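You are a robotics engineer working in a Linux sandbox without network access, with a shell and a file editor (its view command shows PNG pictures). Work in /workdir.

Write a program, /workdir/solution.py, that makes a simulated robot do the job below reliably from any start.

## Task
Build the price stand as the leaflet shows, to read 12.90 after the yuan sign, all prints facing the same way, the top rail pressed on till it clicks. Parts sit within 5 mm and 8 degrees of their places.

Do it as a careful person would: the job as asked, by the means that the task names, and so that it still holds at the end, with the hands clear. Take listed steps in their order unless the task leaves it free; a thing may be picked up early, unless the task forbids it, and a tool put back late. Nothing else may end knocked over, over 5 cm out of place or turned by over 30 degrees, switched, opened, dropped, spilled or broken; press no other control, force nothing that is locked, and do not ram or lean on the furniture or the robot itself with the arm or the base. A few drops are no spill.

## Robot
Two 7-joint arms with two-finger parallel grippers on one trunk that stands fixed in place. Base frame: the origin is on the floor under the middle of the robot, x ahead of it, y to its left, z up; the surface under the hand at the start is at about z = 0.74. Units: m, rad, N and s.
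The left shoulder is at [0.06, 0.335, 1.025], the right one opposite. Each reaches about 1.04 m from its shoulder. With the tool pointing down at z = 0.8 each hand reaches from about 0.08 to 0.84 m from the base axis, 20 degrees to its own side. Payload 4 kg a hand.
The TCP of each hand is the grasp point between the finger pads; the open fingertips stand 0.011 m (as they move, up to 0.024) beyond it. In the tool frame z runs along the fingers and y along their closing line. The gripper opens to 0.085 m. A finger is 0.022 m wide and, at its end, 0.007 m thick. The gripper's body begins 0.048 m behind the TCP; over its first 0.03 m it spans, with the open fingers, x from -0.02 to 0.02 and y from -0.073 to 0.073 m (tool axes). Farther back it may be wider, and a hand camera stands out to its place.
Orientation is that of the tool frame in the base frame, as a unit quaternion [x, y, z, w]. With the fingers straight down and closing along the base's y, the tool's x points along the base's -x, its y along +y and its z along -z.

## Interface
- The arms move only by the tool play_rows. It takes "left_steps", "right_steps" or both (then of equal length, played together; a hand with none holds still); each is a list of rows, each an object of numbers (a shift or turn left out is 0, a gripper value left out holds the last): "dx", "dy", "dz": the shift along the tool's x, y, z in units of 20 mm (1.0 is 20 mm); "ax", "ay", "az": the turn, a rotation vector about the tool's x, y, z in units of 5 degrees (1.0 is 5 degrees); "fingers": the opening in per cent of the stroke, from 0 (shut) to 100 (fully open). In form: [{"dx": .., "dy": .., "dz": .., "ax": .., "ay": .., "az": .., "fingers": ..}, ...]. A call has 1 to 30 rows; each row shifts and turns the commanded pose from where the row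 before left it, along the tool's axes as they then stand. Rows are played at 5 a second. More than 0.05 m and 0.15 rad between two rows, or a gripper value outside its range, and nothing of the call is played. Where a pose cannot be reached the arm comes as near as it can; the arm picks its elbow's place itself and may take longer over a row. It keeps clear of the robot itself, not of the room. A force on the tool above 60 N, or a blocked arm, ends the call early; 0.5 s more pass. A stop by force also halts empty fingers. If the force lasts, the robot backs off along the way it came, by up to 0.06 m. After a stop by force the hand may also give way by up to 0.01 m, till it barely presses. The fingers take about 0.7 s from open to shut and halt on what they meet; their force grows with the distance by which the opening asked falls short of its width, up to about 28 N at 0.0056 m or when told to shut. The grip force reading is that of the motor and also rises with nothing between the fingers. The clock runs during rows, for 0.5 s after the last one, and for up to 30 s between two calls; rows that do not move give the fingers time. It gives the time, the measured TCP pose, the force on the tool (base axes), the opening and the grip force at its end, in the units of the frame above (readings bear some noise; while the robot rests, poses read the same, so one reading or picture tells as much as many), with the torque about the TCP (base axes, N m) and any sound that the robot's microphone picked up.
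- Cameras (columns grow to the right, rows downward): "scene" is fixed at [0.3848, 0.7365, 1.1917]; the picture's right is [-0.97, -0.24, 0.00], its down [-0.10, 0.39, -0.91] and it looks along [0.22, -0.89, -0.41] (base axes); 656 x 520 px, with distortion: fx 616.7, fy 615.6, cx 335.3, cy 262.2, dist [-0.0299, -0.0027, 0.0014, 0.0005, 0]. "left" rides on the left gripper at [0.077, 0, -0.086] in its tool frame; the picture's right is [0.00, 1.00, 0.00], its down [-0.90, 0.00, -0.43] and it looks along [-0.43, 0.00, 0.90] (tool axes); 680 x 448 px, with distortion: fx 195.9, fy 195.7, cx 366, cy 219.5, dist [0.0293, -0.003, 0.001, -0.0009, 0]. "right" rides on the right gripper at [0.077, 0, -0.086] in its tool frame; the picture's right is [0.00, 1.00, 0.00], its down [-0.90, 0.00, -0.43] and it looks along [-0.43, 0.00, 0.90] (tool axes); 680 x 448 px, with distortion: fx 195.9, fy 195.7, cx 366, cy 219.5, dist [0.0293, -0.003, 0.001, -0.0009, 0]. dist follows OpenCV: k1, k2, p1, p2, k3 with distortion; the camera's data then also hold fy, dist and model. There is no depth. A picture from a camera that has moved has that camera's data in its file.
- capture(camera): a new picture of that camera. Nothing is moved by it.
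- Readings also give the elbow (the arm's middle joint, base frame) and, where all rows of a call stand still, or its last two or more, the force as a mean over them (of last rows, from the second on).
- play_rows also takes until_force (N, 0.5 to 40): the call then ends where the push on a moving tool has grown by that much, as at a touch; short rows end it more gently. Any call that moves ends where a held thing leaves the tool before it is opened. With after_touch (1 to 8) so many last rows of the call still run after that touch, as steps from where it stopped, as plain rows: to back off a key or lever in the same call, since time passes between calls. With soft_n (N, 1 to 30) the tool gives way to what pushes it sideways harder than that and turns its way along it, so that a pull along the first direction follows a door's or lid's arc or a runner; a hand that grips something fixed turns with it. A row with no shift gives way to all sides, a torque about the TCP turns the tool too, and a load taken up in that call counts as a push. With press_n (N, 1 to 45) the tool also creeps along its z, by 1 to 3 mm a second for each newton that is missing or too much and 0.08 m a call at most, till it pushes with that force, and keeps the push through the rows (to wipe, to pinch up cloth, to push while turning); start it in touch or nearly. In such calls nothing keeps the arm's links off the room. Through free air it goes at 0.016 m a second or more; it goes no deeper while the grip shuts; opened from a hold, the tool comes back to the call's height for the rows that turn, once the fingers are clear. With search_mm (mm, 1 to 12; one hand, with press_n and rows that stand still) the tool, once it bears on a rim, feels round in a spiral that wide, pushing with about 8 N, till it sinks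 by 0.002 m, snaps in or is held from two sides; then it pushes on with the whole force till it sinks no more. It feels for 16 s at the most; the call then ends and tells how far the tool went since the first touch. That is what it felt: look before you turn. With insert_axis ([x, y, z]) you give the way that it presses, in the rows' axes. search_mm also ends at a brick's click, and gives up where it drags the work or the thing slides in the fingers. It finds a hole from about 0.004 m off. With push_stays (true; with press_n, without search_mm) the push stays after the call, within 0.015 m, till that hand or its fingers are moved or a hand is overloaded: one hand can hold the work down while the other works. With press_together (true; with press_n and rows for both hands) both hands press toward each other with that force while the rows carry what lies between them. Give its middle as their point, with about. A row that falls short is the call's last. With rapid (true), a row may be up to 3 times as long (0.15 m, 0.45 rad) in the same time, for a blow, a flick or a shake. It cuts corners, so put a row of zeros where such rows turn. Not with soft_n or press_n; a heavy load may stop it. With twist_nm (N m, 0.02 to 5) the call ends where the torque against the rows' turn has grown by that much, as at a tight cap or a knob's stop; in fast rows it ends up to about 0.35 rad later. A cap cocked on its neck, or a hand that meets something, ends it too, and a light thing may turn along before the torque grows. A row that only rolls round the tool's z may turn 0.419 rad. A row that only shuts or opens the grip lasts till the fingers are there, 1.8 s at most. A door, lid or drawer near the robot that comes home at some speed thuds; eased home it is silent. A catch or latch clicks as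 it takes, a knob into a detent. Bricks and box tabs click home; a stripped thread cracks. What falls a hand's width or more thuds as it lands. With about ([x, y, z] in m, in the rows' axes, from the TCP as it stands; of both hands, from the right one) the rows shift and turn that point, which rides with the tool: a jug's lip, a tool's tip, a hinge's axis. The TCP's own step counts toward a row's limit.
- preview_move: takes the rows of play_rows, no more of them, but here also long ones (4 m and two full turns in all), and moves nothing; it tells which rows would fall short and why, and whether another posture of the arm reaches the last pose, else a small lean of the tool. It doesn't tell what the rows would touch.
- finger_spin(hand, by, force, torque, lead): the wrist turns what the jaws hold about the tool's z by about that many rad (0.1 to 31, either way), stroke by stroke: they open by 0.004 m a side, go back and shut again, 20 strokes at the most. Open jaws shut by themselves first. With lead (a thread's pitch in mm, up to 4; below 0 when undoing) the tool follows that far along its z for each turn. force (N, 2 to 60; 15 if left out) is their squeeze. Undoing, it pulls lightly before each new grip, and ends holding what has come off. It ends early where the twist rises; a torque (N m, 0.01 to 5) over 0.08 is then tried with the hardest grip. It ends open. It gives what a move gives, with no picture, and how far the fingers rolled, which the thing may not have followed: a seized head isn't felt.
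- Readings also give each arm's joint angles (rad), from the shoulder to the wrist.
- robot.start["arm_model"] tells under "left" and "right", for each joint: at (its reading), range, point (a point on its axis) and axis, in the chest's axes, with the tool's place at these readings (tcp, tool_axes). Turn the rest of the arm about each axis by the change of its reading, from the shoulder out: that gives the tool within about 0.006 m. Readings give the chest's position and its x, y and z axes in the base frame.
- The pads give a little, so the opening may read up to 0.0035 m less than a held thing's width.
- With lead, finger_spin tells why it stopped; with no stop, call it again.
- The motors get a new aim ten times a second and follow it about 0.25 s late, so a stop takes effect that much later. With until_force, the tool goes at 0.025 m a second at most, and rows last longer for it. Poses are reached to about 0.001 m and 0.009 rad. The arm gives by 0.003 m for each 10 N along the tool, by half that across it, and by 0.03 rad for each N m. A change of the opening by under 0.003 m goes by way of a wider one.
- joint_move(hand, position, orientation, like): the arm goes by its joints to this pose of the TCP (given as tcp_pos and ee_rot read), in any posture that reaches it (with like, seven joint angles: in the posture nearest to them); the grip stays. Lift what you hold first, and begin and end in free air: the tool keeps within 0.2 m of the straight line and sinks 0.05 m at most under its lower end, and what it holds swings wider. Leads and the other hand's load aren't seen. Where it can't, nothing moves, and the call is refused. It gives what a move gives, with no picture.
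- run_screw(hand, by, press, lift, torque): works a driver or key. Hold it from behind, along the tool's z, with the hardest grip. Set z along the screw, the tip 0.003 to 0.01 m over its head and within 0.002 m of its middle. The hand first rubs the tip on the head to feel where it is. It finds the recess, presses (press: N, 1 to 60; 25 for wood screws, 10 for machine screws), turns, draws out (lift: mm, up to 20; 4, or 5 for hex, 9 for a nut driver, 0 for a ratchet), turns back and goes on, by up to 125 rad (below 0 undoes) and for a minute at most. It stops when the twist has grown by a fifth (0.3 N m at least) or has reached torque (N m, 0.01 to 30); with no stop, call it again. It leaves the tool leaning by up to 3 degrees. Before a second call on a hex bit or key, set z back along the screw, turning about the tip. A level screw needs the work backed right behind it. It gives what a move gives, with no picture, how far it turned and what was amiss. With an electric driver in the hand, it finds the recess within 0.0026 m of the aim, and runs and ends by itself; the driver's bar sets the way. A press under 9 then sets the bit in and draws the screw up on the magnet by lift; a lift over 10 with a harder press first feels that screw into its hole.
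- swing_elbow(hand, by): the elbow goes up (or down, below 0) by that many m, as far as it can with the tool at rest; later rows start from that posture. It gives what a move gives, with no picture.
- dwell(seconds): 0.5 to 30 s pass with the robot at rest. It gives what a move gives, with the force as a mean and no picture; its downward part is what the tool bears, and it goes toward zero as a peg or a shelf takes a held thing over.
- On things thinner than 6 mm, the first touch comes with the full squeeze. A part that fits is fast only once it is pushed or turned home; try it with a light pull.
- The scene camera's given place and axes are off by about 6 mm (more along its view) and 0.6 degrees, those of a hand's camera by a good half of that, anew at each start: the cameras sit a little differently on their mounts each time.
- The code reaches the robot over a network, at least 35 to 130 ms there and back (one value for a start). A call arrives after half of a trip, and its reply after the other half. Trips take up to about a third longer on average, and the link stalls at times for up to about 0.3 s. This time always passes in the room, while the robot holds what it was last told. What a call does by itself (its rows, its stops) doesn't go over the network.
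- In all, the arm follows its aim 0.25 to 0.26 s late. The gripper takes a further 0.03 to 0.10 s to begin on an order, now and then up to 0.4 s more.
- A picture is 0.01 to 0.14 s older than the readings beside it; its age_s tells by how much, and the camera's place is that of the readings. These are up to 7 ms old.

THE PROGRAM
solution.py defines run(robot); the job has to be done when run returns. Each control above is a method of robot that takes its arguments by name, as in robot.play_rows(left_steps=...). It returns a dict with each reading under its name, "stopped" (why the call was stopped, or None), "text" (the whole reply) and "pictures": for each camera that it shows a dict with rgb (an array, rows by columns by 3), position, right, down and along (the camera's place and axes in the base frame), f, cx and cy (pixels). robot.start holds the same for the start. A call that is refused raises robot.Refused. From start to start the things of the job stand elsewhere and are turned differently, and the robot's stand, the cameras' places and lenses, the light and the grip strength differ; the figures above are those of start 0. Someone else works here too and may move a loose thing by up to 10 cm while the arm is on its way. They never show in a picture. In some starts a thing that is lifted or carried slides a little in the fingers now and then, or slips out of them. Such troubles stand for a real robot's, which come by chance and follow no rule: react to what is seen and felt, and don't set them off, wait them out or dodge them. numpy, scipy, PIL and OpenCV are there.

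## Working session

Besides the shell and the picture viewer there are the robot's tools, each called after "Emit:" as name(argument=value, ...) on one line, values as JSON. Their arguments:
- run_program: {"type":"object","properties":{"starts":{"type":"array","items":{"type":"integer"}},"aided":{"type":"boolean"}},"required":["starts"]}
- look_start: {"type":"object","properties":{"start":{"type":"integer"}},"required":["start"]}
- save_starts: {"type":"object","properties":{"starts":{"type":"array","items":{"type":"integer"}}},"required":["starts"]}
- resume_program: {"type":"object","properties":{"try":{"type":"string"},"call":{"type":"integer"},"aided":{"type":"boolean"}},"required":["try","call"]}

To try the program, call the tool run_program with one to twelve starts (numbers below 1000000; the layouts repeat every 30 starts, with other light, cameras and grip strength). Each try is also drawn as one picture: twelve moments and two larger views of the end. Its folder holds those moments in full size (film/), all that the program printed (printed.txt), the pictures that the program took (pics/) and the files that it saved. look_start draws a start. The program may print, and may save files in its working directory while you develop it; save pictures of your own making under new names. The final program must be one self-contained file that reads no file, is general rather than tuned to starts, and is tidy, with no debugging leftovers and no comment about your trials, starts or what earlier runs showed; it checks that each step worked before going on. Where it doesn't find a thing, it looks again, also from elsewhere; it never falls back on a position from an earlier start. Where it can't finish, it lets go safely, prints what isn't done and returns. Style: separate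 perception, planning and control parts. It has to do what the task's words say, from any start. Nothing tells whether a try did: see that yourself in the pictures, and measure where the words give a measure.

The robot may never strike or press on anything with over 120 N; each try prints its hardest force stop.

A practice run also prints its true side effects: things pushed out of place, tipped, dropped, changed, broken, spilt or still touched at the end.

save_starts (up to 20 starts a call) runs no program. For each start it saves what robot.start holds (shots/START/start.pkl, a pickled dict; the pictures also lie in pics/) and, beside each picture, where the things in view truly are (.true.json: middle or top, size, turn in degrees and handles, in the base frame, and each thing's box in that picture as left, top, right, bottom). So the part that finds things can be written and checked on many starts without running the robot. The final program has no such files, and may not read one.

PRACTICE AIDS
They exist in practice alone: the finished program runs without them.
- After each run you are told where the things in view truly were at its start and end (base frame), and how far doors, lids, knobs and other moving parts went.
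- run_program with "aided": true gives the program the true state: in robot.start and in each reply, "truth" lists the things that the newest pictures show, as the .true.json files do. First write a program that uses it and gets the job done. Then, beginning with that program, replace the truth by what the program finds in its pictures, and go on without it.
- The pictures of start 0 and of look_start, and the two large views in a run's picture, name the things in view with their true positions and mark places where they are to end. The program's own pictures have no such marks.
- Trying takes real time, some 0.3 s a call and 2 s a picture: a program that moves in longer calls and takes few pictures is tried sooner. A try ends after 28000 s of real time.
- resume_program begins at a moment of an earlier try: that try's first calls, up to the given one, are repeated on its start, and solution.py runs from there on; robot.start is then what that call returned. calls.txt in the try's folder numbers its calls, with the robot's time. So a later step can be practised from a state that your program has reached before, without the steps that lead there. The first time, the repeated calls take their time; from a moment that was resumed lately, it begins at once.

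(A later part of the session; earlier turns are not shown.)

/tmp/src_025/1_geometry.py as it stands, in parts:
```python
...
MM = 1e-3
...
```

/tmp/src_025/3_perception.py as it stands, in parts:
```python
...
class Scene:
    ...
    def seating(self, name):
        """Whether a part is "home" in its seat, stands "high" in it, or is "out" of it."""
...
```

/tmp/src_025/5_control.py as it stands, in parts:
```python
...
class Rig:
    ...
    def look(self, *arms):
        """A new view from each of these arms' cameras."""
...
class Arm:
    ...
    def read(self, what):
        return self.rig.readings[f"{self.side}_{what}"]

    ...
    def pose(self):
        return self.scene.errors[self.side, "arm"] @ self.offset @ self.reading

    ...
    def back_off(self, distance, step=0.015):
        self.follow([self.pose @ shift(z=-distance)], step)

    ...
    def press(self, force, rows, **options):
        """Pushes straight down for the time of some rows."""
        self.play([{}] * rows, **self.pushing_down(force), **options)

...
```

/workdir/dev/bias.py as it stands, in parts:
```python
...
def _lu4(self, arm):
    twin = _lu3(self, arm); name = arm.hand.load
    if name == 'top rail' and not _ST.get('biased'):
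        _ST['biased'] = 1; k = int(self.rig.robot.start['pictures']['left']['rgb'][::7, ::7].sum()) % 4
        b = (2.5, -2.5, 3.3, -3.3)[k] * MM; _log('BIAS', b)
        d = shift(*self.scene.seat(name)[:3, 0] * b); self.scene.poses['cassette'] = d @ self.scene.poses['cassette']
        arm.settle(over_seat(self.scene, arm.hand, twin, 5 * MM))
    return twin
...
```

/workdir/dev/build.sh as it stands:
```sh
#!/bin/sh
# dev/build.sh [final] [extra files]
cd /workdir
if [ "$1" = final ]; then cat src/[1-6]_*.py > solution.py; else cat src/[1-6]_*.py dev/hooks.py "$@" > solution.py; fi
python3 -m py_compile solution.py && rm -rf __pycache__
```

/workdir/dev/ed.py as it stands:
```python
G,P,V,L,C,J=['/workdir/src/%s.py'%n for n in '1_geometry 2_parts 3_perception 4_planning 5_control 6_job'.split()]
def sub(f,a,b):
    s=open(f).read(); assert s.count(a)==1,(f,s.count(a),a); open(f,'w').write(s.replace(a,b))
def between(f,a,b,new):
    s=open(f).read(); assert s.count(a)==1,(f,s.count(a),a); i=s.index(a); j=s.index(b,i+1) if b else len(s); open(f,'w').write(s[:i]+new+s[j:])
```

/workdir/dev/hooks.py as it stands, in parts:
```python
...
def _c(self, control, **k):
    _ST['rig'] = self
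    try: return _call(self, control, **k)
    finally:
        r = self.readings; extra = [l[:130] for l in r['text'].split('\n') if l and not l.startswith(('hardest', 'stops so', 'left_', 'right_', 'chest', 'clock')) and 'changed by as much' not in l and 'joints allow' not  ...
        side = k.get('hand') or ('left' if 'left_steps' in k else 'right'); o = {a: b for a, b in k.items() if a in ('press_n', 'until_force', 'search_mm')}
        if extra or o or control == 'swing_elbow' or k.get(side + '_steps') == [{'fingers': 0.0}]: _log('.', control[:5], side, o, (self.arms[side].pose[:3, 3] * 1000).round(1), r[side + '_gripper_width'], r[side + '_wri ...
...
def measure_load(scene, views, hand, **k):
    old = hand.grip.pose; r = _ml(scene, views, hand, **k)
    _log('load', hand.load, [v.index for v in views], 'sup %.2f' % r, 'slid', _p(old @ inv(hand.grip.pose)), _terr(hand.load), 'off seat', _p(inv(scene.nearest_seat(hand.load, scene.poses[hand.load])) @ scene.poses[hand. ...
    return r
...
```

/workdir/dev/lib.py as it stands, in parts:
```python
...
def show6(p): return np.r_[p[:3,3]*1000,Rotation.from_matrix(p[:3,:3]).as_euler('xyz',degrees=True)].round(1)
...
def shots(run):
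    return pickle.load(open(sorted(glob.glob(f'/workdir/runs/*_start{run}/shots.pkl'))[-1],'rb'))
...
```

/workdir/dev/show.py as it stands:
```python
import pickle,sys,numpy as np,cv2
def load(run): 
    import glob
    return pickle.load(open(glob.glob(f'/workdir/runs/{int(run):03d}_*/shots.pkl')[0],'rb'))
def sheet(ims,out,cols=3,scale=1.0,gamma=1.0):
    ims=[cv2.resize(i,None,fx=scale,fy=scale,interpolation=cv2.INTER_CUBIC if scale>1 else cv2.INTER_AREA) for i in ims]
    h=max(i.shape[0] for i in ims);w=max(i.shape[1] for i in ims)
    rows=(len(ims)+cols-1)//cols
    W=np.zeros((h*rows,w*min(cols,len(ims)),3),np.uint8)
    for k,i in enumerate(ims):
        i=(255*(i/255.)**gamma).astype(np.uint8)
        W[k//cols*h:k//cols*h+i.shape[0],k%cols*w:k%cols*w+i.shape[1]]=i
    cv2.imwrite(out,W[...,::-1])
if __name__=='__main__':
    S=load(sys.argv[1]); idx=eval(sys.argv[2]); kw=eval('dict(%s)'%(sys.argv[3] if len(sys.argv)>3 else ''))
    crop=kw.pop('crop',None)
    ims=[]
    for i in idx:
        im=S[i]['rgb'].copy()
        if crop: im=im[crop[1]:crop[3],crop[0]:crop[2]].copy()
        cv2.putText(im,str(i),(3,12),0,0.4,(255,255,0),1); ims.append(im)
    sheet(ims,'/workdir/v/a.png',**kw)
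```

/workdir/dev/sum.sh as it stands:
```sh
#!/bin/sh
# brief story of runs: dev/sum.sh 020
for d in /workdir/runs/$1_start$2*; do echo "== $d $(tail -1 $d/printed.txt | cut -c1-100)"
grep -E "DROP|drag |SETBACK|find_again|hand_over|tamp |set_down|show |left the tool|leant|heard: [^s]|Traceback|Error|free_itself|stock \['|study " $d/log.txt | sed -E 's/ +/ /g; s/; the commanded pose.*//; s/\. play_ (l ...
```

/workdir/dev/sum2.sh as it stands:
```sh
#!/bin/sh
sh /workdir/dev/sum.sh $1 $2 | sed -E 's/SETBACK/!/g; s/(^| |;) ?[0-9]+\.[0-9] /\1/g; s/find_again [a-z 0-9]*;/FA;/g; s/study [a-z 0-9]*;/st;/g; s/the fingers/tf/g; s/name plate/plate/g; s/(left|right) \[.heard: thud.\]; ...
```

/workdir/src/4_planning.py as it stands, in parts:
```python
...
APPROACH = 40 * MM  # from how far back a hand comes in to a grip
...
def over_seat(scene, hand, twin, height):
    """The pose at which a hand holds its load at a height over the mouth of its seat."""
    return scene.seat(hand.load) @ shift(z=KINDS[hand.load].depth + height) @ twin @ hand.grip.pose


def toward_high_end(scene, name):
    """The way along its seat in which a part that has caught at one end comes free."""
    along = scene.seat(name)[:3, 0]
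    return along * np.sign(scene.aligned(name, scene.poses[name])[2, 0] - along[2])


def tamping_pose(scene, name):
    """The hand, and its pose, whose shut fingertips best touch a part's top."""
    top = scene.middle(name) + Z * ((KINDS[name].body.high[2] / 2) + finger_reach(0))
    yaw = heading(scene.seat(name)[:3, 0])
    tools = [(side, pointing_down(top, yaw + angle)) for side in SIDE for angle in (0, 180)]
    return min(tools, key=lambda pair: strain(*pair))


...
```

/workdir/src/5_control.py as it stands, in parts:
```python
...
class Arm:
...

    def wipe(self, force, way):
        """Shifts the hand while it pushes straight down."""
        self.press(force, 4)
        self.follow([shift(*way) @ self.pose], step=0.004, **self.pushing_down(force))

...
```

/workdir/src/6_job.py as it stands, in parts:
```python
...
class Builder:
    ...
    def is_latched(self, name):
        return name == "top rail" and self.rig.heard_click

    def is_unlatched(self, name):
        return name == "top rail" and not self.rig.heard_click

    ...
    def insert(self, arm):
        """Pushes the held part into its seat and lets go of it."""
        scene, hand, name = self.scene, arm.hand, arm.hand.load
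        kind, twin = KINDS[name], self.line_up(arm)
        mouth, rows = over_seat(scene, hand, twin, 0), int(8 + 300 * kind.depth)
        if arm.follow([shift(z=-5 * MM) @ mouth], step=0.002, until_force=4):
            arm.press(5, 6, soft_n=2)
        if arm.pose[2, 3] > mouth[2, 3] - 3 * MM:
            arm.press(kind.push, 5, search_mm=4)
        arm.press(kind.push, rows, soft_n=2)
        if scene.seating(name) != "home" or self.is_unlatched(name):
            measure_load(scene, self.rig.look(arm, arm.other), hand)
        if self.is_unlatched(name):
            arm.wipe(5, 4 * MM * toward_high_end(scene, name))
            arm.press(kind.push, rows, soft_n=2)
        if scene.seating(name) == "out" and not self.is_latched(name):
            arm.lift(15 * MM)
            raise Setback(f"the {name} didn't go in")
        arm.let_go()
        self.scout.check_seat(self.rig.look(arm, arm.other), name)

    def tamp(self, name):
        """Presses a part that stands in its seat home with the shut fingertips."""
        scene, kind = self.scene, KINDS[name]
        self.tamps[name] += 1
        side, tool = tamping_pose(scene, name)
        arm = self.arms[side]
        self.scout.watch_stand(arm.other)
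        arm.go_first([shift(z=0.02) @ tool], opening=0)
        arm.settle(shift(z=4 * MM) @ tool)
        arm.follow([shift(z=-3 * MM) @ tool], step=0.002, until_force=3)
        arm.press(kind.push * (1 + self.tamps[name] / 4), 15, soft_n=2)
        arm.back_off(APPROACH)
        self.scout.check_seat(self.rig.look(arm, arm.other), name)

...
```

```bash
cd /workdir && for f in runs/027*/log.txt; do echo == $f; awk '/BIAS/{p=1} p' $f | grep -vE "confirm| go |stand_down" | cut -c1-170 | tr -s ' ' | head -24; done
```

```text
== runs/027_start420/log.txt
 219.7 BIAS 0.0033
 225.3 . play_ left {'until_force': 4} [452.9 -84.1 937.6] 0.0196 [-0.6, -0.8, 1.4] []
 227.8 . play_ left {'press_n': 15.0} [453.5 -84.9 936.6] 0.0196 [-0.1, 1.2, 14.8] []
 227.8 torque [-0.09 0.33 -0.06]
 227.8 load top rail [33, 34] sup 0.90 slid (-0.2 0.1 -0.0|1.0 -0.3 0.1) off seat (-0.1 0.1 3.3|1.2 -0.7 0.1)
 230.8 . play_ left {'press_n': 5} [453. -85.5 937. ] 0.0196 [-0.1, -0.3, 5.6] []
 230.8 torque [-0.01 0.08 -0.06]
 231.8 . play_ left {'press_n': 5} [452.6 -82.2 937. ] 0.0196 [0.1, -2.3, 4.9] []
 231.8 torque [-0.01 -0.06 -0.06]
 234.4 . play_ left {'press_n': 15.0} [452.9 -83. 937.1] 0.0196 [0.6, -0.9, 16.1] []
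 234.4 torque [-0.13 0.02 -0.06]
 237.8 check_seat top rail [35, 36] sup 0.92 off seat (0.0 1.0 3.6|2.9 -2.1 -0.1) high 
 237.8 tamp top rail
 243.8 . play_ left {'until_force': 3} [454.6 -86.9 960. ] 0.0 [0.4, -0.4, 2.0] []
 247.4 . play_ left {'press_n': 18.75} [455.6 -88. 957.9] 0.0 [0.1, 0.7, 20.0] []
 247.4 torque [-0.03 0.17 0.01]
 248.6 check_seat top rail [37, 38] sup 0.90 off seat (-0.6 1.0 3.6|3.3 -2.1 0.0) high 
 248.6 tamp top rail
 254.2 . play_ left {'until_force': 3} [454.1 -87.7 959.9] 0.0 [-0.5, 0.7, 0.7] []
 257.7 . play_ left {'press_n': 22.5} [455.8 -89.5 957.8] 0.0 [-1.1, -1.1, 21.8] []
 257.7 torque [-0.02 0.15 -0.03]
 258.9 SETBACK the left arm fell short
 260.4 free_itself left
 265.2 take_hold top rail
== runs/027_start423/log.txt
 281.7 BIAS -0.0025
 284.7 . play_ left {'until_force': 4} [451.4 -23.4 938.4] 0.0197 [0.5, -1.3, 0.3] []
 287.4 . play_ left {'press_n': 15.0} [452.4 -25.2 935.7] 0.0197 [-0.4, 0.4, 15.3] ['heard: snap']
 287.4 torque [-0.12 0.03 -0.01]
 290.0 check_seat top rail [45, 46] sup 0.81 off seat (1.4 0.7 1.1|-0.4 -0.1 0.3) home 
== runs/027_start425/log.txt
 202.3 BIAS 0.0025
 207.7 . play_ left {'until_force': 4} [452.3 -32.3 937.9] 0.0199 [-0.6, 0.5, 0.4] []
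 209.5 . play_ left {'press_n': 5} [452.8 -32.9 934.4] 0.0199 [-0.7, -0.7, 3.2] ['heard: snap']
 209.5 torque [-0.02 0.15 -0.04]
 212.1 . play_ left {'press_n': 15.0} [453.6 -34. 934.6] 0.0199 [-0.1, -0.5, 15.8] []
 212.1 torque [0.05 0.07 0. ]
 214.6 check_seat top rail [35, 36] sup 0.86 off seat (1.9 0.2 0.5|-0.5 -0.5 0.2) home 
== runs/027_start434/log.txt
 206.0 BIAS 0.0025
 209.2 . play_ right {'until_force': 4} [481.9 -35.2 937.2] 0.0195 [1.3, 1.8, 1.9] []
 210.9 . play_ right {'press_n': 5} [482.2 -35. 935.3] 0.0195 [0.8, 0.7, 3.7] []
 210.9 torque [-0.06 0.32 -0.01]
 213.7 . play_ right {'press_n': 15.0, 'search_mm': 4} [483.3 -33.5 931.8] 0.0195 [1.5, 0.0, 0.6] ['the right tool went since the first touch: [0.0009, 0.0013, -0.0
 213.7 torque [-0.01 0.08 -0.01]
 216.2 . play_ right {'press_n': 15.0} [484.5 -32.4 931.5] 0.0195 [-0.9, 0.0, 13.7] []
 216.2 torque [-0. -0.05 0.01]
 219.2 check_seat top rail [35, 36] sup 0.90 off seat (2.7 1.1 1.1|-0.6 0.1 0.1) home 
== runs/027_start436/log.txt
 302.9 BIAS 0.0025
 306.1 . play_ right {'until_force': 4} [453.1 4. 948.6] 0.0375 [-0.3, -0.2, 1.4] []
 307.9 . play_ right {'press_n': 5} [453.2 3.1 948.3] 0.0375 [-0.4, 1.3, 4.3] []
 307.9 torque [0.04 0.18 0.01]
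 310.5 . play_ right {'press_n': 15.0} [453.7 4.2 947.9] 0.0375 [-0.3, -0.7, 15.6] []
 310.5 torque [ 0.1 0.24 -0.03]
 310.5 load top rail [48, 49] sup 0.86 slid (0.1 0.4 0.1|-0.1 0.1 -0.1) off seat (0.1 0.9 4.4|0.7 0.6 0.0)
 313.6 . play_ right {'press_n': 5} [453.4 3.1 948. ] 0.0375 [0.4, -0.4, 3.5] []
 313.6 torque [0.06 0.05 0.01]
 314.6 . play_ right {'press_n': 5} [449.6 3.2 946.6] 0.0375 [0.8, -0.1, 1.0] []
 314.6 torque [-0.03 -0.12 -0.04]
 317.1 . play_ right {'press_n': 15.0} [450.5 3.4 944. ] 0.0375 [0.0, -2.1, 15.7] ['heard: snap']
 317.1 torque [-0.1 -0.05 -0.04]
 319.9 check_seat top rail [50, 51] sup 0.86 off seat (-2.4 -0.6 0.7|-1.8 0.0 -0.3) home 
== runs/027_start438/log.txt
 189.1 BIAS -0.0033
 192.3 . play_ left {'until_force': 4} [452.6 13.2 940.1] 0.0195 [0.3, 0.7, 1.0] []
 194.1 . play_ left {'press_n': 5} [453. 13.1 939.4] 0.0195 [-0.7, 0.6, 6.3] []
 194.1 torque [-0.02 -0.24 0. ]
 196.6 . play_ left {'press_n': 15.0} [453.9 12.4 939.1] 0.0195 [0.2, -0.3, 14.6] []
 196.6 torque [ 0. -0.26 0.02]
 196.6 load top rail [35, 36] sup 0.75 slid (0.1 -0.1 -0.1|-0.0 -0.1 0.0) off seat (-0.1 0.6 4.1|-0.3 -0.8 0.1)
 199.9 . play_ left {'press_n': 5} [453.7 13.2 939.4] 0.0195 [0.6, 0.0, 3.4] []
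 199.9 torque [ 0.06 -0.05 0.01]
 200.9 . play_ left {'press_n': 5} [450.3 13.9 939.5] 0.0195 [1.5, -0.2, 2.9] []
 200.9 torque [-0.01 0.06 -0.02]
 203.5 . play_ left {'press_n': 15.0} [450.7 13.4 939. ] 0.0195 [0.6, 0.1, 14.4] []
 203.5 torque [ 0.01 -0.1 0.03]
 206.2 check_seat top rail [37, 38] sup 0.76 off seat (3.3 -1.1 1.6|0.4 -0.2 0.1) home 
 206.2 tamp top rail
 212.1 . play_ left {'until_force': 3} [452.4 15.1 955.7] 0.0 [0.1, 0.5, 0.2] ['heard: snap']
 215.6 . play_ left {'press_n': 18.75} [453.2 13. 954.1] 0.0 [-0.2, 0.1, 18.2] []
 215.6 torque [ 0.03 -0.04 -0.02]
 216.8 check_seat top rail [39, 40] sup 0.77 off seat (3.2 -1.7 0.4|0.2 -0.1 -0.2) home 
```

```bash
cd /workdir && grep -n "^APPROACH\|^HOVER" src/*.py; python3 - <<'E'
exec(open('/workdir/dev/lib.py').read())
for st,ks in ((420,(33,35,37)),(438,(35,37,39))):
    S=shots(st)
    for k in ks: print(st,k,S[k]['clock'],show6(S[k]['hands']['left'][1]))
S=pickle.load(open('/workdir/runs/025_start436/shots.pkl','rb'))
for k in (87,89,91,93,106): print(k,S[k]['clock'],show6(S[k]['hands']['left'][1]))
E
awk '/BIAS/{p=1} p' runs/027_start420/log.txt | tail -22 | cut -c1-170 | tr -s ' '
```

```text
src/4_planning.py:9:APPROACH = 40 * MM  # from how far back a hand comes in to a grip
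src/4_planning.py:10:HOVER = 25 * MM  # how high a part first hangs over the mouth of its seat
420 33 227.8 [ 453.4  -84.6  936.1 -178.1    0.4  -84.3]
420 35 237.8 [ 451.7  -81.   965.2 -178.5    1.2  -83.8]
420 37 248.6 [ 453.1  -86.7  983.5 -179.9    0.4  -84.7]
438 35 196.6 [ 453.5   12.   938.4 -178.9    0.2  -17.7]
438 37 206.2 [ 448.8   13.3  969.4 -178.7    1.   -17.7]
438 39 216.8 [ 451.3   15.6  982.4 -179.9    0.1  -17.7]
87 467.3 [ 453.3   15.4  943.2 -177.7   -0.7   -3.3]
89 472.9 [ 453.6   14.8  935.2 -177.3   -0.1   -2.8]
91 478.0 [ 451.9   13.3  966.7 -177.3   -0.1   -2.8]
93 490.7 [ 457.2   16.2  982.1 -179.8    0.7   -3.6]
106 553.5 [ 457.3   14.7  982.5 -179.5    0.9   -4. ]
 278.8 load top rail [40, 41] sup 0.90 slid (-0.3 0.3 0.4|0.9 0.3 0.2) off seat (2.1 3.4 34.4|0.3 0.2 0.7)
 286.7 confirm foot [42, 43] sup 0.57 moved (-0.3 0.9 0.6|0.0 0.0 -0.1) 
 286.7 confirm cassette [42, 43] sup 0.82 moved (-0.6 -0.2 -0.4|0.0 -0.0 0.2) 
 286.7 load top rail [42, 43] sup 0.90 slid (0.2 0.4 0.2|0.3 -0.0 -0.2) off seat (1.1 -1.0 12.4|0.1 -0.2 -0.5)
 288.8 confirm foot [44, 45] sup 0.65 moved (0.2 -0.8 -0.1|0.0 0.0 0.1) 
 288.8 confirm cassette [44, 45] sup 0.82 moved (-0.1 0.1 -0.2|-0.1 -0.0 0.1) 
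 288.8 load top rail [44, 45] sup 0.90 slid (-0.2 -0.8 0.3|0.5 -0.1 0.1) off seat (-0.0 -0.7 13.1|0.8 -0.1 -0.2)
 290.1 confirm foot [46, 47] sup 0.64 moved (-0.1 0.2 0.1|0.0 0.0 -0.0) 
 290.1 confirm cassette [46, 47] sup 0.83 moved (-0.1 -0.0 -0.0|-0.0 -0.0 -0.0) 
 290.1 load top rail [46, 47] sup 0.91 slid (0.1 0.5 -0.1|0.1 0.0 -0.1) off seat (0.0 0.2 12.2|0.0 -0.2 0.2)
 292.5 . play_ right {'until_force': 4} [451.8 -82.4 937.4] 0.0199 [0.0, 0.9, 0.2] []
 294.2 . play_ right {'press_n': 5} [451.9 -82.6 937.2] 0.0199 [0.4, 1.6, 4.1] []
 294.2 torque [0.01 0.27 0.02]
 299.6 . play_ right {'press_n': 15.0, 'search_mm': 4} [453.9 -78.3 933.1] 0.0199 [0.1, -0.4, 1.0] ['the right tool went since the first touch: [0.002, 0.0043, -0.0
 299.6 torque [-0.04 0.1 -0.04]
 302.2 . play_ right {'press_n': 15.0} [455.1 -78.1 933. ] 0.0199 [-0.3, -0.8, 14.2] []
 302.2 torque [-0.09 0.15 -0.05]
 302.2 load top rail [48, 49] sup 0.86 slid (-0.1 -0.1 0.0|-0.0 0.2 -0.1) off seat (-3.6 3.1 0.8|-1.1 -1.9 -0.2)
 306.6 check_seat top rail [50, 51] sup 0.89 off seat (-0.8 1.7 0.9|-1.1 0.1 -0.5) home 
 306.6 stand_down 
 310.0 go left [ 360. 370. 1000. 0. -0. 90.] j67 [64. 96.] ey 0.3458
 313.5 go right [ 360. -370. 1000. -0. -0. -90.] j67 [64. 98.] ey -0.3385
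```

```bash
cd /workdir && cat > /tmp/e.py <<'E'
exec(open('/workdir/dev/ed.py').read())
sub(J,'''        if arm.pose[2, 3] > mouth[2, 3] - 3 * MM:
            arm.press(kind.push, 5, search_mm=4)
        arm.press(kind.push, rows, soft_n=2)
        if scene.seating(name) != "home" or self.is_unlatched(name):
            measure_load(scene, self.rig.look(arm, arm.other), hand)
        if self.is_unlatched(name):
            arm.wipe(5, 4 * MM * toward_high_end(scene, name))
            arm.press(kind.push, rows, soft_n=2)
        if scene.seating(name) == "out" and not self.is_latched(name):
''','''        if arm.pose[2, 3] > mouth[2, 3] - 3 * MM or self.is_unlatched(name):
            arm.press(kind.push, 5, search_mm=4)
        arm.press(kind.push, int(8 + 300 * kind.depth), soft_n=2)
        if scene.seating(name) != "home":
            measure_load(scene, self.rig.look(arm, arm.other), hand)
        if scene.seating(name) == "out" and not self.is_latched(name):
            arm.ease_off()
''')
sub(J,'''        mouth, rows = over_seat(scene, hand, twin, 0), int(8 + 300 * kind.depth)
''','''        mouth = over_seat(scene, hand, twin, 0)
''')
sub(J,''' 15, soft_n=2)
        arm.back_off(APPROACH)''',''' 15, soft_n=2)
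        arm.ease_off()
        arm.back_off(APPROACH)''')
s=open(L).read(); i=s.index('def toward_high_end'); j=s.index('def tamping_pose'); open(L,'w').write(s[:i]+s[j:])
sub(C,'''    def wipe(self, force, way):''','''    def ease_off(self):
        """Takes away most of the push that is left after pressing."""
        self.press(2, 6)

    def wipe(self, force, way):''')
E
python3 /tmp/e.py; sed -i 's/b = (2.5, -2.5, 3.3, -3.3)\[k\]/b = (2.8, -2.8, 3.3, -3.3)[k]/; s/for name in (.foot., .pole., .cassette.): self.do_step(name)/for name in ("foot", "pole", "cassette", "tile yuan", "tile 0"): self.do_step(name)/' dev/bias.py; sed -i 's/extra = \[l\[:130\]/extra = [l.replace("tool went since the first touch", "went")[:130]/' dev/hooks.py; sh dev/build.sh dev/bias.py
```

```text
(no output)
```

Emit:
run_program(starts=[436,420,425,434,438,435], aided=false)

```text
start 436: the program ran to its end; ended at 586 s after 364 calls; force stops 0; side effects: none; picture: runs/028_start436/film.png
truly, at the start (base frame, m): price stand foot middle [0.588, 0.022, 0.766], turned -4.0 degrees; square pole middle [0.555, 0.17, 0.788], turned -90.0 degrees; figure cassette middle [0.74, 0.26, 0.796], turned -90.0 degrees; yuan sign tile middle [0.55, -0.26, 0.777], turned -90.0 degrees; figure one tile middle [0.7, -0.14, 0.777], turned -90.0 degrees; figure two tile middle [0.625, -0.2, 0.777], turned -90.0 degrees; figure nine tile middle [0.55, -0.14, 0.777], turned -90.0 degrees; figure nought tile middle [0.625, -0.14, 0.777], turned -90.0 degrees; sale star middle [0.701, -0.245, 0.784], turned -90.0 degrees; name plate middle [0.555, 0.29, 0.764], turned -90.0 degrees; top rail middle [0.645, 0.26, 0.758], turned -90.0 degrees; figure five tile middle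 [0.55, -0.2, 0.777], turned -90.0 degrees; figure seven tile middle [0.625, -0.26, 0.777], turned -90.0 degrees; cup price ticket middle [0.645, 0.46, 0.767], turned -180.0 degrees; shelf divider middle [0.665, 0.505, 0.791], turned 0.0 degrees
truly, at the end (base frame, m): price stand foot middle [0.453, 0.01, 0.766], turned -4.0 degrees; figure cassette middle [0.453, 0.022, 0.864], turned -4.0 degrees; figure one tile middle [0.7, -0.14, 0.777], turned -90.0 degrees; figure two tile middle [0.625, -0.2, 0.777], turned -90.0 degrees; figure nine tile middle [0.55, -0.14, 0.777], turned -90.0 degrees; sale star middle [0.701, -0.245, 0.784], turned -90.0 degrees; name plate middle [0.555, 0.29, 0.764], turned -90.0 degrees; top rail middle [0.453, 0.022, 0.918], turned 176.0 degrees; figure five tile middle [0.55, -0.2, 0.777], turned -90.0 degrees; figure seven tile middle [0.625, -0.26, 0.777], turned -90.0 degrees; cup price ticket middle [0.645, 0.46, 0.767], turned -180.0 degrees; shelf divider middle [0.665, 0.505, 0.791], turned 0.0 degrees; shelf divider middle [0.665, 0.55, 0.791], turned 0.0 degrees
The price stand is built.

start 420: the program ran to its end; ended at 356 s after 208 calls; force stops 0; side effects: none; picture: runs/028_start420/film.png
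truly, at the start (base frame, m): price stand foot middle [0.728, -0.066, 0.766], turned -85.0 degrees; square pole middle [0.555, 0.07, 0.788], turned -90.0 degrees; figure cassette middle [0.74, 0.16, 0.796], turned -90.0 degrees; yuan sign tile middle [0.55, -0.36, 0.777], turned -90.0 degrees; figure one tile middle [0.7, -0.24, 0.777], turned -90.0 degrees; figure two tile middle [0.625, -0.3, 0.777], turned -90.0 degrees; figure nine tile middle [0.55, -0.24, 0.777], turned -90.0 degrees; figure nought tile middle [0.625, -0.24, 0.777], turned -90.0 degrees; sale star middle [0.701, -0.345, 0.784], turned -90.0 degrees; name plate middle [0.555, 0.19, 0.764], turned -90.0 degrees; top rail middle [0.66, 0.201, 0.758], turned 69.0 degrees; figure five tile middle [0.55, -0.3, 0.777], turned -90.0 degrees; figure seven tile middle [0.625, -0.36, 0.777], turned -90.0 degrees; cup price ticket middle [0.645, 0.36, 0.767], turned -180.0 degrees
truly, at the end (base frame, m): price stand foot middle [0.441, -0.085, 0.766], turned -85.0 degrees; figure cassette middle [0.453, -0.084, 0.864], turned -85.0 degrees; figure one tile middle [0.7, -0.24, 0.777], turned -90.0 degrees; figure two tile middle [0.625, -0.3, 0.777], turned -90.0 degrees; figure nine tile middle [0.55, -0.24, 0.777], turned -90.0 degrees; sale star middle [0.701, -0.345, 0.784], turned -90.0 degrees; name plate middle [0.555, 0.19, 0.764], turned -90.0 degrees; top rail middle [0.453, -0.084, 0.918], turned 94.0 degrees; figure five tile middle [0.55, -0.3, 0.777], turned -90.0 degrees; figure seven tile middle [0.625, -0.36, 0.777], turned -90.0 degrees; cup price ticket middle [0.645, 0.36, 0.767], turned -180.0 degrees; shelf divider middle [0.665, 0.405, 0.791], turned 0.0 degrees; shelf divider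 middle [0.665, 0.45, 0.791], turned 0.0 degrees
The price stand is built.

start 425: the program ran to its end; ended at 331 s after 201 calls; force stops 0; side effects: none; picture: runs/028_start425/film.png
truly, at the start (base frame, m): price stand foot middle [0.576, -0.038, 0.766], turned 97.0 degrees; square pole middle [0.555, 0.12, 0.788], turned -90.0 degrees; figure cassette middle [0.74, 0.21, 0.796], turned -90.0 degrees; yuan sign tile middle [0.55, -0.31, 0.777], turned -90.0 degrees; figure one tile middle [0.7, -0.19, 0.777], turned -90.0 degrees; figure two tile middle [0.625, -0.25, 0.777], turned -90.0 degrees; figure nine tile middle [0.55, -0.19, 0.777], turned -90.0 degrees; figure nought tile middle [0.625, -0.19, 0.777], turned -90.0 degrees; sale star middle [0.701, -0.295, 0.784], turned -90.0 degrees; name plate middle [0.555, 0.24, 0.764], turned -90.0 degrees; top rail middle [0.637, 0.209, 0.758], turned -94.0 degrees; figure five tile middle [0.55, -0.25, 0.777], turned -90.0 degrees; figure seven tile middle [0.625, -0.31, 0.777], turned -90.0 degrees; cup price ticket middle [0.645, 0.41, 0.767], turned -180.0 degrees; shelf divider middle [0.665, 0.455, 0.791], turned 0.0 degrees; shelf divider middle [0.665, 0.5, 0.791], turned 0.0 degrees
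truly, at the end (base frame, m): price stand foot middle [0.464, -0.031, 0.766], turned 97.0 degrees; figure cassette middle [0.452, -0.033, 0.864], turned 97.0 degrees; figure one tile middle [0.7, -0.19, 0.777], turned -90.0 degrees; figure two tile middle [0.625, -0.25, 0.777], turned -90.0 degrees; figure nine tile middle [0.55, -0.19, 0.777], turned -90.0 degrees; sale star middle [0.701, -0.295, 0.784], turned -90.0 degrees; name plate middle [0.555, 0.24, 0.764], turned -90.0 degrees; top rail middle [0.452, -0.033, 0.918], turned -83.0 degrees; figure five tile middle [0.55, -0.25, 0.777], turned -90.0 degrees; figure seven tile middle [0.625, -0.31, 0.777], turned -90.0 degrees; cup price ticket middle [0.645, 0.41, 0.767], turned -180.0 degrees; green paper cup middle [0.555, 0.577, 0.765], turned -105.0 degrees; shelf divider middle [0.665, 0.455, 0.791], turned 0.0 degrees; shelf divider middle [0.665, 0.5, 0.791], turned 0.0 degrees; blue paper cup middle [0.657, 0.58, 0.771], turned -20.0 degrees
The price stand is built.

start 434: the program ran to its end; ended at 409 s after 260 calls; force stops 0; side effects: none; picture: runs/028_start434/film.png
truly, at the start (base frame, m): price stand foot middle [0.549, -0.03, 0.766], turned -138.0 degrees; square pole middle [0.605, 0.12, 0.788], turned -90.0 degrees; figure cassette middle [0.79, 0.21, 0.796], turned -90.0 degrees; yuan sign tile middle [0.6, -0.31, 0.777], turned -90.0 degrees; figure one tile middle [0.75, -0.19, 0.777], turned -90.0 degrees; figure two tile middle [0.675, -0.25, 0.777], turned -90.0 degrees; figure nine tile middle [0.6, -0.19, 0.777], turned -90.0 degrees; figure nought tile middle [0.675, -0.19, 0.777], turned -90.0 degrees; sale star middle [0.751, -0.295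, 0.784], turned -90.0 degrees; name plate middle [0.605, 0.24, 0.764], turned -90.0 degrees; top rail middle [0.717, -0.032, 0.752], turned -71.0 degrees; figure five tile middle [0.6, -0.25, 0.777], turned -90.0 degrees; figure seven tile middle [0.675, -0.31, 0.777], turned -90.0 degrees; cup price ticket middle [0.695, 0.41, 0.767], turned -180.0 degrees; shelf divider middle [0.715, 0.455, 0.791], turned 0.0 degrees; shelf divider middle [0.715, 0.5, 0.791], turned 0.0 degrees
truly, at the end (base frame, m): price stand foot middle [0.473, -0.02, 0.766], turned -138.0 degrees; square pole middle [0.481, -0.029, 0.8], turned -138.0 degrees; figure cassette middle [0.481, -0.029, 0.864], turned -138.0 degrees; yuan sign tile middle [0.54, 0.024, 0.882], turned -138.0 degrees; figure one tile middle [0.75, -0.19, 0.777], turned -90.0 degrees; figure two tile middle [0.675, -0.25, 0.777], turned -90.0 degrees; figure nine tile middle [0.6, -0.19, 0.777], turned -90.0 degrees; figure nought tile middle [0.422, -0.083, 0.882], turned -138.0 degrees; sale star middle [0.751, -0.295, 0.784], turned -90.0 degrees; name plate middle [0.605, 0.24, 0.764], turned -90.0 degrees; top rail middle [0.481, -0.029, 0.918], turned -138.0 degrees; figure five tile middle [0.6, -0.25, 0.777], turned -90.0 degrees; figure seven tile middle [0.675, -0.31, 0.777], turned -90.0 degrees; cup price ticket middle [0.695, 0.41, 0.767], turned -180.0 degrees; shelf divider middle [0.715, 0.455, 0.791], turned 0.0 degrees
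The price stand is built.

start 438: the program ran to its end; ended at 381 s after 239 calls; force stops 0; side effects: none; picture: runs/028_start438/film.png
truly, at the start (base frame, m): price stand foot middle [0.523, 0.008, 0.766], turned 163.0 degrees; square pole middle [0.555, 0.17, 0.788], turned -90.0 degrees; figure cassette middle [0.74, 0.26, 0.796], turned -90.0 degrees; yuan sign tile middle [0.55, -0.26, 0.777], turned -90.0 degrees; figure one tile middle [0.7, -0.14, 0.777], turned -90.0 degrees; figure two tile middle [0.625, -0.2, 0.777], turned -90.0 degrees; figure nine tile middle [0.55, -0.14, 0.777], turned -90.0 degrees; figure nought tile middle [0.625, -0.14, 0.777], turned -90.0 degrees; sale star middle [0.701, -0.245, 0.784], turned -90.0 degrees; name plate middle [0.555, 0.29, 0.764], turned -90.0 degrees; top rail middle [0.684, 0.3, 0.758], turned -93.0 degrees; figure five tile middle [0.55, -0.2, 0.777], turned -90.0 degrees; figure seven tile middle [0.625, -0.26, 0.777], turned -90.0 degrees; price stand leaflet middle [0.892, -0.05, 0.873], turned -94.0 degrees
truly, at the end (base frame, m): price stand foot middle [0.457, 0.029, 0.766], turned 162.0 degrees; square pole middle [0.453, 0.017, 0.8], turned -108.0 degrees; figure cassette middle [0.453, 0.017, 0.864], turned 162.0 degrees; yuan sign tile middle [0.53, -0.007, 0.882], turned 162.0 degrees; figure one tile middle [0.7, -0.14, 0.777], turned -90.0 degrees; figure two tile middle [0.625, -0.2, 0.777], turned -90.0 degrees; figure nine tile middle [0.55, -0.14, 0.777], turned -90.0 degrees; figure nought tile middle [0.377, 0.041, 0.882], turned 162.0 degrees; sale star middle [0.701, -0.245, 0.784], turned -90.0 degrees; name plate middle [0.555, 0.29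, 0.764], turned -90.0 degrees; top rail middle [0.453, 0.017, 0.918], turned -18.0 degrees; figure five tile middle [0.55, -0.2, 0.777], turned -90.0 degrees; figure seven tile middle [0.625, -0.26, 0.777], turned -90.0 degrees; cup price ticket middle [0.645, 0.46, 0.767], turned -180.0 degrees; shelf divider middle [0.665, 0.505, 0.791], turned 0.0 degrees
The price stand is built.

start 435: the program ran to its end; ended at 317 s after 199 calls; force stops 0; side effects: none; picture: runs/028_start435/film.png
truly, at the start (base frame, m): price stand foot middle [0.581, -0.031, 0.766], turned -23.0 degrees; square pole middle [0.605, 0.12, 0.788], turned -90.0 degrees; figure cassette middle [0.79, 0.21, 0.796], turned -90.0 degrees; yuan sign tile middle [0.6, -0.31, 0.777], turned -90.0 degrees; figure one tile middle [0.75, -0.19, 0.777], turned -90.0 degrees; figure two tile middle [0.675, -0.25, 0.777], turned -90.0 degrees; figure nine tile middle [0.6, -0.19, 0.777], turned -90.0 degrees; figure nought tile middle [0.675, -0.19, 0.777], turned -90.0 degrees; sale star middle [0.751, -0.295, 0.784], turned -90.0 degrees; name plate middle [0.605, 0.24, 0.764], turned -90.0 degrees; top rail middle [0.711, 0.273, 0.758], turned -108.0 degrees; figure five tile middle [0.6, -0.25, 0.777], turned -90.0 degrees; figure seven tile middle [0.675, -0.31, 0.777], turned -90.0 degrees; cup price ticket middle [0.695, 0.41, 0.767], turned -180.0 degrees; shelf divider middle [0.715, 0.455, 0.791], turned 0.0 degrees; shelf divider middle [0.715, 0.5, 0.791], turned 0.0 degrees
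truly, at the end (base frame, m): price stand foot middle [0.474, -0.04, 0.766], turned -22.0 degrees; square pole middle [0.479, -0.028, 0.8], turned 158.0 degrees; figure cassette middle [0.479, -0.029, 0.864], turned -22.0 degrees; yuan sign tile middle [0.405, 0.001, 0.882], turned -22.0 degrees; figure one tile middle [0.75, -0.19, 0.777], turned -90.0 degrees; figure two tile middle [0.675, -0.25, 0.777], turned -90.0 degrees; figure nine tile middle [0.6, -0.19, 0.777], turned -90.0 degrees; figure nought tile middle [0.553, -0.058, 0.882], turned -22.0 degrees; sale star middle [0.751, -0.295, 0.784], turned -90.0 degrees; name plate middle [0.605, 0.24, 0.764], turned -90.0 degrees; top rail middle [0.479, -0.029, 0.918], turned 158.0 degrees; figure five tile middle [0.6, -0.25, 0.777], turned -90.0 degrees; figure seven tile middle [0.675, -0.31, 0.777], turned -90.0 degrees; green paper cup middle [0.605, 0.577, 0.765], turned -105.0 degrees; cup price ticket middle [0.695, 0.41, 0.767], turned -180.0 degrees; shelf divider middle [0.715, 0.455, 0.791], turned 0.0 degrees
The price stand is built.
```

```bash
cd /workdir && for f in runs/028*/log.txt; do echo == $f; awk '/BIAS/{p=1} p' $f | grep -vE "confirm| go |stand_down|torque" | cut -c1-190 | tr -s ' ' | head -14; done
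```

```text
== runs/028_start420/log.txt
 331.1 BIAS 0.0033
 334.7 . play_ left {'until_force': 4} [451. -83.7 938.2] 0.0194 [-0.3, 2.3, 1.9] []
 336.4 . play_ left {'press_n': 5} [450.9 -82.8 937.2] 0.0194 [0.6, 2.5, 4.9] []
 339.3 . play_ left {'press_n': 15.0, 'search_mm': 4} [451.1 -81.5 933.5] 0.0194 [0.0, 0.1, 0.5] ['the left went: [0.0002, 0.0013, -0.0035]', 'heard: snap', 'stopped in row 5 (left han
 341.8 . play_ left {'press_n': 15.0} [451.3 -81.8 933.3] 0.0194 [-0.5, -0.3, 13.5] []
 344.9 check_seat top rail [53, 54] sup 0.87 off seat (2.1 -1.5 1.0|3.4 -0.1 -0.2) home 
== runs/028_start425/log.txt
 301.4 BIAS 0.0028
 304.9 . play_ left {'until_force': 4} [451.2 -30.5 937.9] 0.02 [-0.1, 0.6, 1.8] []
 306.7 . play_ left {'press_n': 5} [451.3 -30.6 937.2] 0.02 [-0.6, 0.8, 4.5] []
 317.0 . play_ left {'press_n': 15.0, 'search_mm': 4} [453.2 -35.7 933. ] 0.02 [-0.6, 0.2, 1.1] ['the left went: [0.0021, -0.0053, -0.004]', 'heard: snap', 'stopped in row 5 (left hand
 319.6 . play_ left {'press_n': 15.0} [454.1 -36.2 933. ] 0.02 [-0.3, 0.9, 15.1] []
 319.6 load top rail [53, 54] sup 0.88 slid (-0.2 -0.1 0.3|-0.1 -0.6 0.1) off seat (5.2 1.4 0.7|-1.7 1.0 0.1)
 324.5 check_seat top rail [55, 56] sup 0.90 off seat (3.0 0.3 0.6|-3.3 -0.4 0.1) home 
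== runs/028_start434/log.txt
 288.1 BIAS 0.0028
 290.4 . play_ left {'until_force': 4} [475.8 -30.9 954.5] 0.0376 [0.7, 1.0, 0.7] []
 292.3 . play_ left {'press_n': 5} [475.8 -30.5 954.4] 0.0376 [-1.0, 0.7, 4.1] []
 309.1 . play_ left {'press_n': 15.0, 'search_mm': 4} [468.6 -28.2 950.2] 0.0376 [2.0, 0.4, 6.3] ['the left went: [-0.0073, 0.0022, -0.0044]']
 311.6 . play_ left {'press_n': 15.0} [469.2 -28.8 949.9] 0.0376 [0.6, 0.6, 15.3] []
 311.6 load top rail [55, 56] sup 0.89 slid (-0.0 -0.1 0.2|-1.3 0.1 -0.0) off seat (3.2 -3.7 3.7|0.4 1.4 0.1)
 315.4 . play_ left {'press_n': 2} [467.2 -27.5 950.5] 0.0376 [0.8, -0.9, 2.0] []
 317.9 insert left
 319.7 load top rail [57, 58] sup 0.91 slid (-0.2 -0.1 0.9|-1.2 0.0 0.1) off seat (1.8 -0.6 33.7|-1.1 0.0 0.5)
 328.0 load top rail [59, 60] sup 0.89 slid (-0.0 0.3 -1.1|3.0 -0.2 -0.0) off seat (0.5 0.1 11.7|3.0 -0.0 -0.1)
 333.1 load top rail [61, 62] sup 0.90 slid (0.2 -0.1 0.6|-1.5 0.2 -0.1) off seat (1.4 -0.5 12.6|-1.2 0.4 -0.4)
 338.2 load top rail [63, 64] sup 0.86 slid (0.2 0.0 -0.3|1.2 -0.1 0.0) off seat (-0.3 0.9 11.9|1.4 -0.1 -0.3)
 341.9 . play_ left {'until_force': 4} [478.5 -27.2 950.9] 0.0376 [0.2, 0.7, 2.5] []
 358.9 . play_ left {'press_n': 15.0, 'search_mm': 4} [479. -27.4 950.4] 0.0376 [-0.4, 0.5, 8.3] ['the left went: [0.0009, -0.0004, -0.0001]']
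== runs/028_start435/log.txt
 295.8 BIAS -0.0033
 298.8 . play_ left {'until_force': 4} [477.5 -28.3 936.3] 0.0194 [2.0, -0.3, 2.3] []
 301.0 . play_ left {'press_n': 15.0, 'search_mm': 4} [478.7 -29.5 932.6] 0.0194 [0.1, 0.1, 1.4] ['the left went: [0.0026, -0.0014, -0.0006]', 'heard: snap', 'stopped in row 5 (left ha
 303.6 . play_ left {'press_n': 15.0} [479.7 -30.4 932.4] 0.0194 [-1.0, 0.1, 14.0] []
 306.5 check_seat top rail [51, 52] sup 0.78 off seat (1.6 1.2 0.4|0.9 -0.0 -0.3) home 
== runs/028_start436/log.txt
 520.8 BIAS 0.0028
 524.8 . play_ left {'until_force': 4} [457.8 19.8 935.5] 0.0196 [-0.2, -0.9, 1.6] []
 526.6 . play_ left {'press_n': 5} [457.9 19.4 935.3] 0.0196 [0.8, -0.1, 3.6] []
 543.6 . play_ left {'press_n': 15.0, 'search_mm': 4} [459. 19.2 935.1] 0.0196 [-2.1, -0.5, 8.3] ['the left went: [0.0011, -0.0001, -0.0002]']
 546.1 . play_ left {'press_n': 15.0} [459.7 18.2 934.7] 0.0196 [-2.4, -0.4, 13.9] []
 546.1 load top rail [88, 89] sup 0.87 slid (0.0 -0.2 -0.3|0.7 -0.7 -0.1) off seat (-2.8 2.9 3.3|1.2 -1.0 -0.3)
 549.7 . play_ left {'press_n': 2} [459.3 19.2 935.1] 0.0196 [0.3, -0.3, 2.0] []
 552.2 insert left
 554.0 load top rail [90, 91] sup 0.92 slid (0.2 0.3 0.4|-0.3 0.1 -0.0) off seat (-2.2 1.1 33.6|-0.4 -0.1 -0.4)
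 559.5 load top rail [92, 93] sup 0.92 slid (-0.2 -0.1 0.0|0.3 -0.1 0.1) off seat (-0.1 -0.6 12.2|0.6 -0.3 0.4)
 564.6 load top rail [94, 95] sup 0.92 slid (0.3 0.2 0.3|0.3 -0.0 0.0) off seat (0.5 -1.4 13.0|0.3 -0.1 0.0)
 566.8 load top rail [96, 97] sup 0.91 slid (-0.4 0.1 -0.4|0.6 0.0 -0.0) off seat (-0.6 -0.4 12.0|0.5 0.3 0.0)
 568.9 . play_ left {'until_force': 4} [453.3 20.5 935. ] 0.0196 [-1.5, -0.4, 1.3] []
 571.1 . play_ left {'press_n': 15.0, 'search_mm': 4} [453.8 18.7 931.2] 0.0196 [-0.7, 0.8, 1.4] ['the left went: [-0.0004, -0.0012, -0.0007]', 'heard: snap', 'stopped in row 5 (left 
== runs/028_start438/log.txt
 270.0 BIAS -0.0033
 277.3 . play_ left {'until_force': 4} [456.3 14.8 937.3] 0.0195 [0.4, -0.1, 1.4] []
 279.1 . play_ left {'press_n': 5} [456.5 14.4 937.1] 0.0195 [-0.9, 0.6, 3.9] []
 295.9 . play_ left {'press_n': 15.0, 'search_mm': 4} [456.3 15.7 936.8] 0.0195 [-0.9, -0.6, 7.5] ['the left went: [-0.0001, 0.0012, -0.0001]']
 298.5 . play_ left {'press_n': 15.0} [456.9 15.1 936.5] 0.0195 [-0.2, -0.7, 13.5] []
 298.5 load top rail [51, 52] sup 0.75 slid (-0.2 0.4 -0.1|-0.0 0.4 0.2) off seat (0.4 1.3 3.8|-0.3 0.7 -0.1)
 303.1 check_seat top rail [53, 54] sup 0.76 off seat (3.3 1.2 3.9|0.2 2.3 -0.1) high 
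 303.1 tamp top rail
 308.1 . play_ left {'until_force': 3} [460.3 13.9 959.5] 0.0003 [-0.1, 0.1, 1.2] []
 311.7 . play_ left {'press_n': 18.75} [461.6 12.9 957.8] 0.0003 [0.4, 1.0, 18.9] []
 313.5 . play_ left {'press_n': 2} [460.3 13.7 958.9] 0.0003 [-0.2, 0.1, 2.9] []
 314.7 check_seat top rail [55, 56] sup 0.77 off seat (2.8 -0.3 1.7|-13.2 2.3 -0.1) out 
 314.7 take_hold top rail
 324.7 close_on right top rail grasp(right w20 o40 (0.0 0.0 25.9|180.0 0.0 0.0))
```

```bash
cd /workdir && cat > /tmp/e.py <<'E'
exec(open('/workdir/dev/ed.py').read())
sub(J,'''        if scene.seating(name) != "home":
            measure_load(scene, self.rig.look(arm, arm.other), hand)
        if scene.seating(name) == "out" and not self.is_latched(name):
''','''        if scene.seating(name) != "home" or self.is_unlatched(name):
            measure_load(scene, self.rig.look(arm, arm.other), hand)
        amiss = ("out", "high") if name == "top rail" else ("out",)
        if scene.seating(name) in amiss and not self.is_latched(name):
''')
E
python3 /tmp/e.py; sh dev/sum2.sh 028 "" 1200;  awk '/BIAS/{p=1} p' runs/028_start434/log.txt | grep -vE "confirm| go |stand_down|torque" | cut -c1-190 | tr -s ' ' | tail -n +15
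```

```text
== 028_start420 The price stand is built.
st;
== 028_start425 The price stand is built.
st;
== 028_start434 The price stand is built.
st;! the top rail didn't go in;
== 028_start435 The price stand is built.
st;
== 028_start436 The price stand is built.
st;! the tile 0 has shifted in tf;! the tile 0 didn't go in;! the right arm fell short;free_itself right;! the tile 0 didn't go in;set_down right ;FA;st;! the top rail didn't go in;
== 028_start438 The price stand is built.
st;tamp top rail;
 361.5 . play_ left {'press_n': 15.0} [480.1 -28.8 950.3] 0.0376 [-0.7, 0.3, 14.7] []
 361.5 load top rail [65, 66] sup 0.90 slid (-0.1 -0.2 -0.1|-1.6 0.2 -0.0) off seat (-1.0 2.4 4.1|-0.8 0.3 -0.4)
 366.2 check_seat top rail [67, 68] sup 0.86 off seat (0.7 0.7 4.1|-8.0 1.6 -0.9) out 
 366.2 take_hold top rail
 373.1 close_on right top rail grasp(right w20 o40 (0.0 0.0 25.9|180.0 0.0 180.0))
 380.3 . play_ right {'until_force': 5} [483.9 -37.6 936.4] 0.04 [0.1, -0.1, -0.4] []
 381.5 . play_ right {} [483.8 -37.5 937.4] 0.0202 [0.5, -0.7, 0.3] []
 382.9 insert right
 384.1 load top rail [70, 71] sup 0.92 slid (0.3 -0.3 -0.2|1.0 0.0 0.1) off seat (-1.1 1.8 32.6|-0.2 0.2 -1.1)
 388.4 load top rail [72, 73] sup 0.93 slid (-0.3 0.1 -0.4|0.0 -0.1 -0.2) off seat (-0.1 1.1 11.5|-0.2 0.1 -0.3)
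 389.6 load top rail [74, 75] sup 0.93 slid (-0.1 -0.0 0.2|0.1 0.1 0.0) off seat (0.5 0.1 12.9|0.1 -0.1 0.1)
 391.8 . play_ right {'until_force': 4} [481.6 -30. 937.5] 0.0202 [1.1, 0.8, 2.2] []
 393.9 . play_ right {'press_n': 15.0, 'search_mm': 4} [482.5 -30.6 934. ] 0.0202 [-1.2, 0.3, 1.8] ['the right went: [0.0024, 0.0, -0.0007]', 'heard: snap', 'stopped in row 5 (right ha
 396.4 . play_ right {'press_n': 15.0} [483.7 -29.6 933.8] 0.0202 [-1.1, 0.2, 13.7] []
 399.0 check_seat top rail [76, 77] sup 0.94 off seat (-1.1 1.1 0.7|0.5 -0.1 -0.4) home 
```

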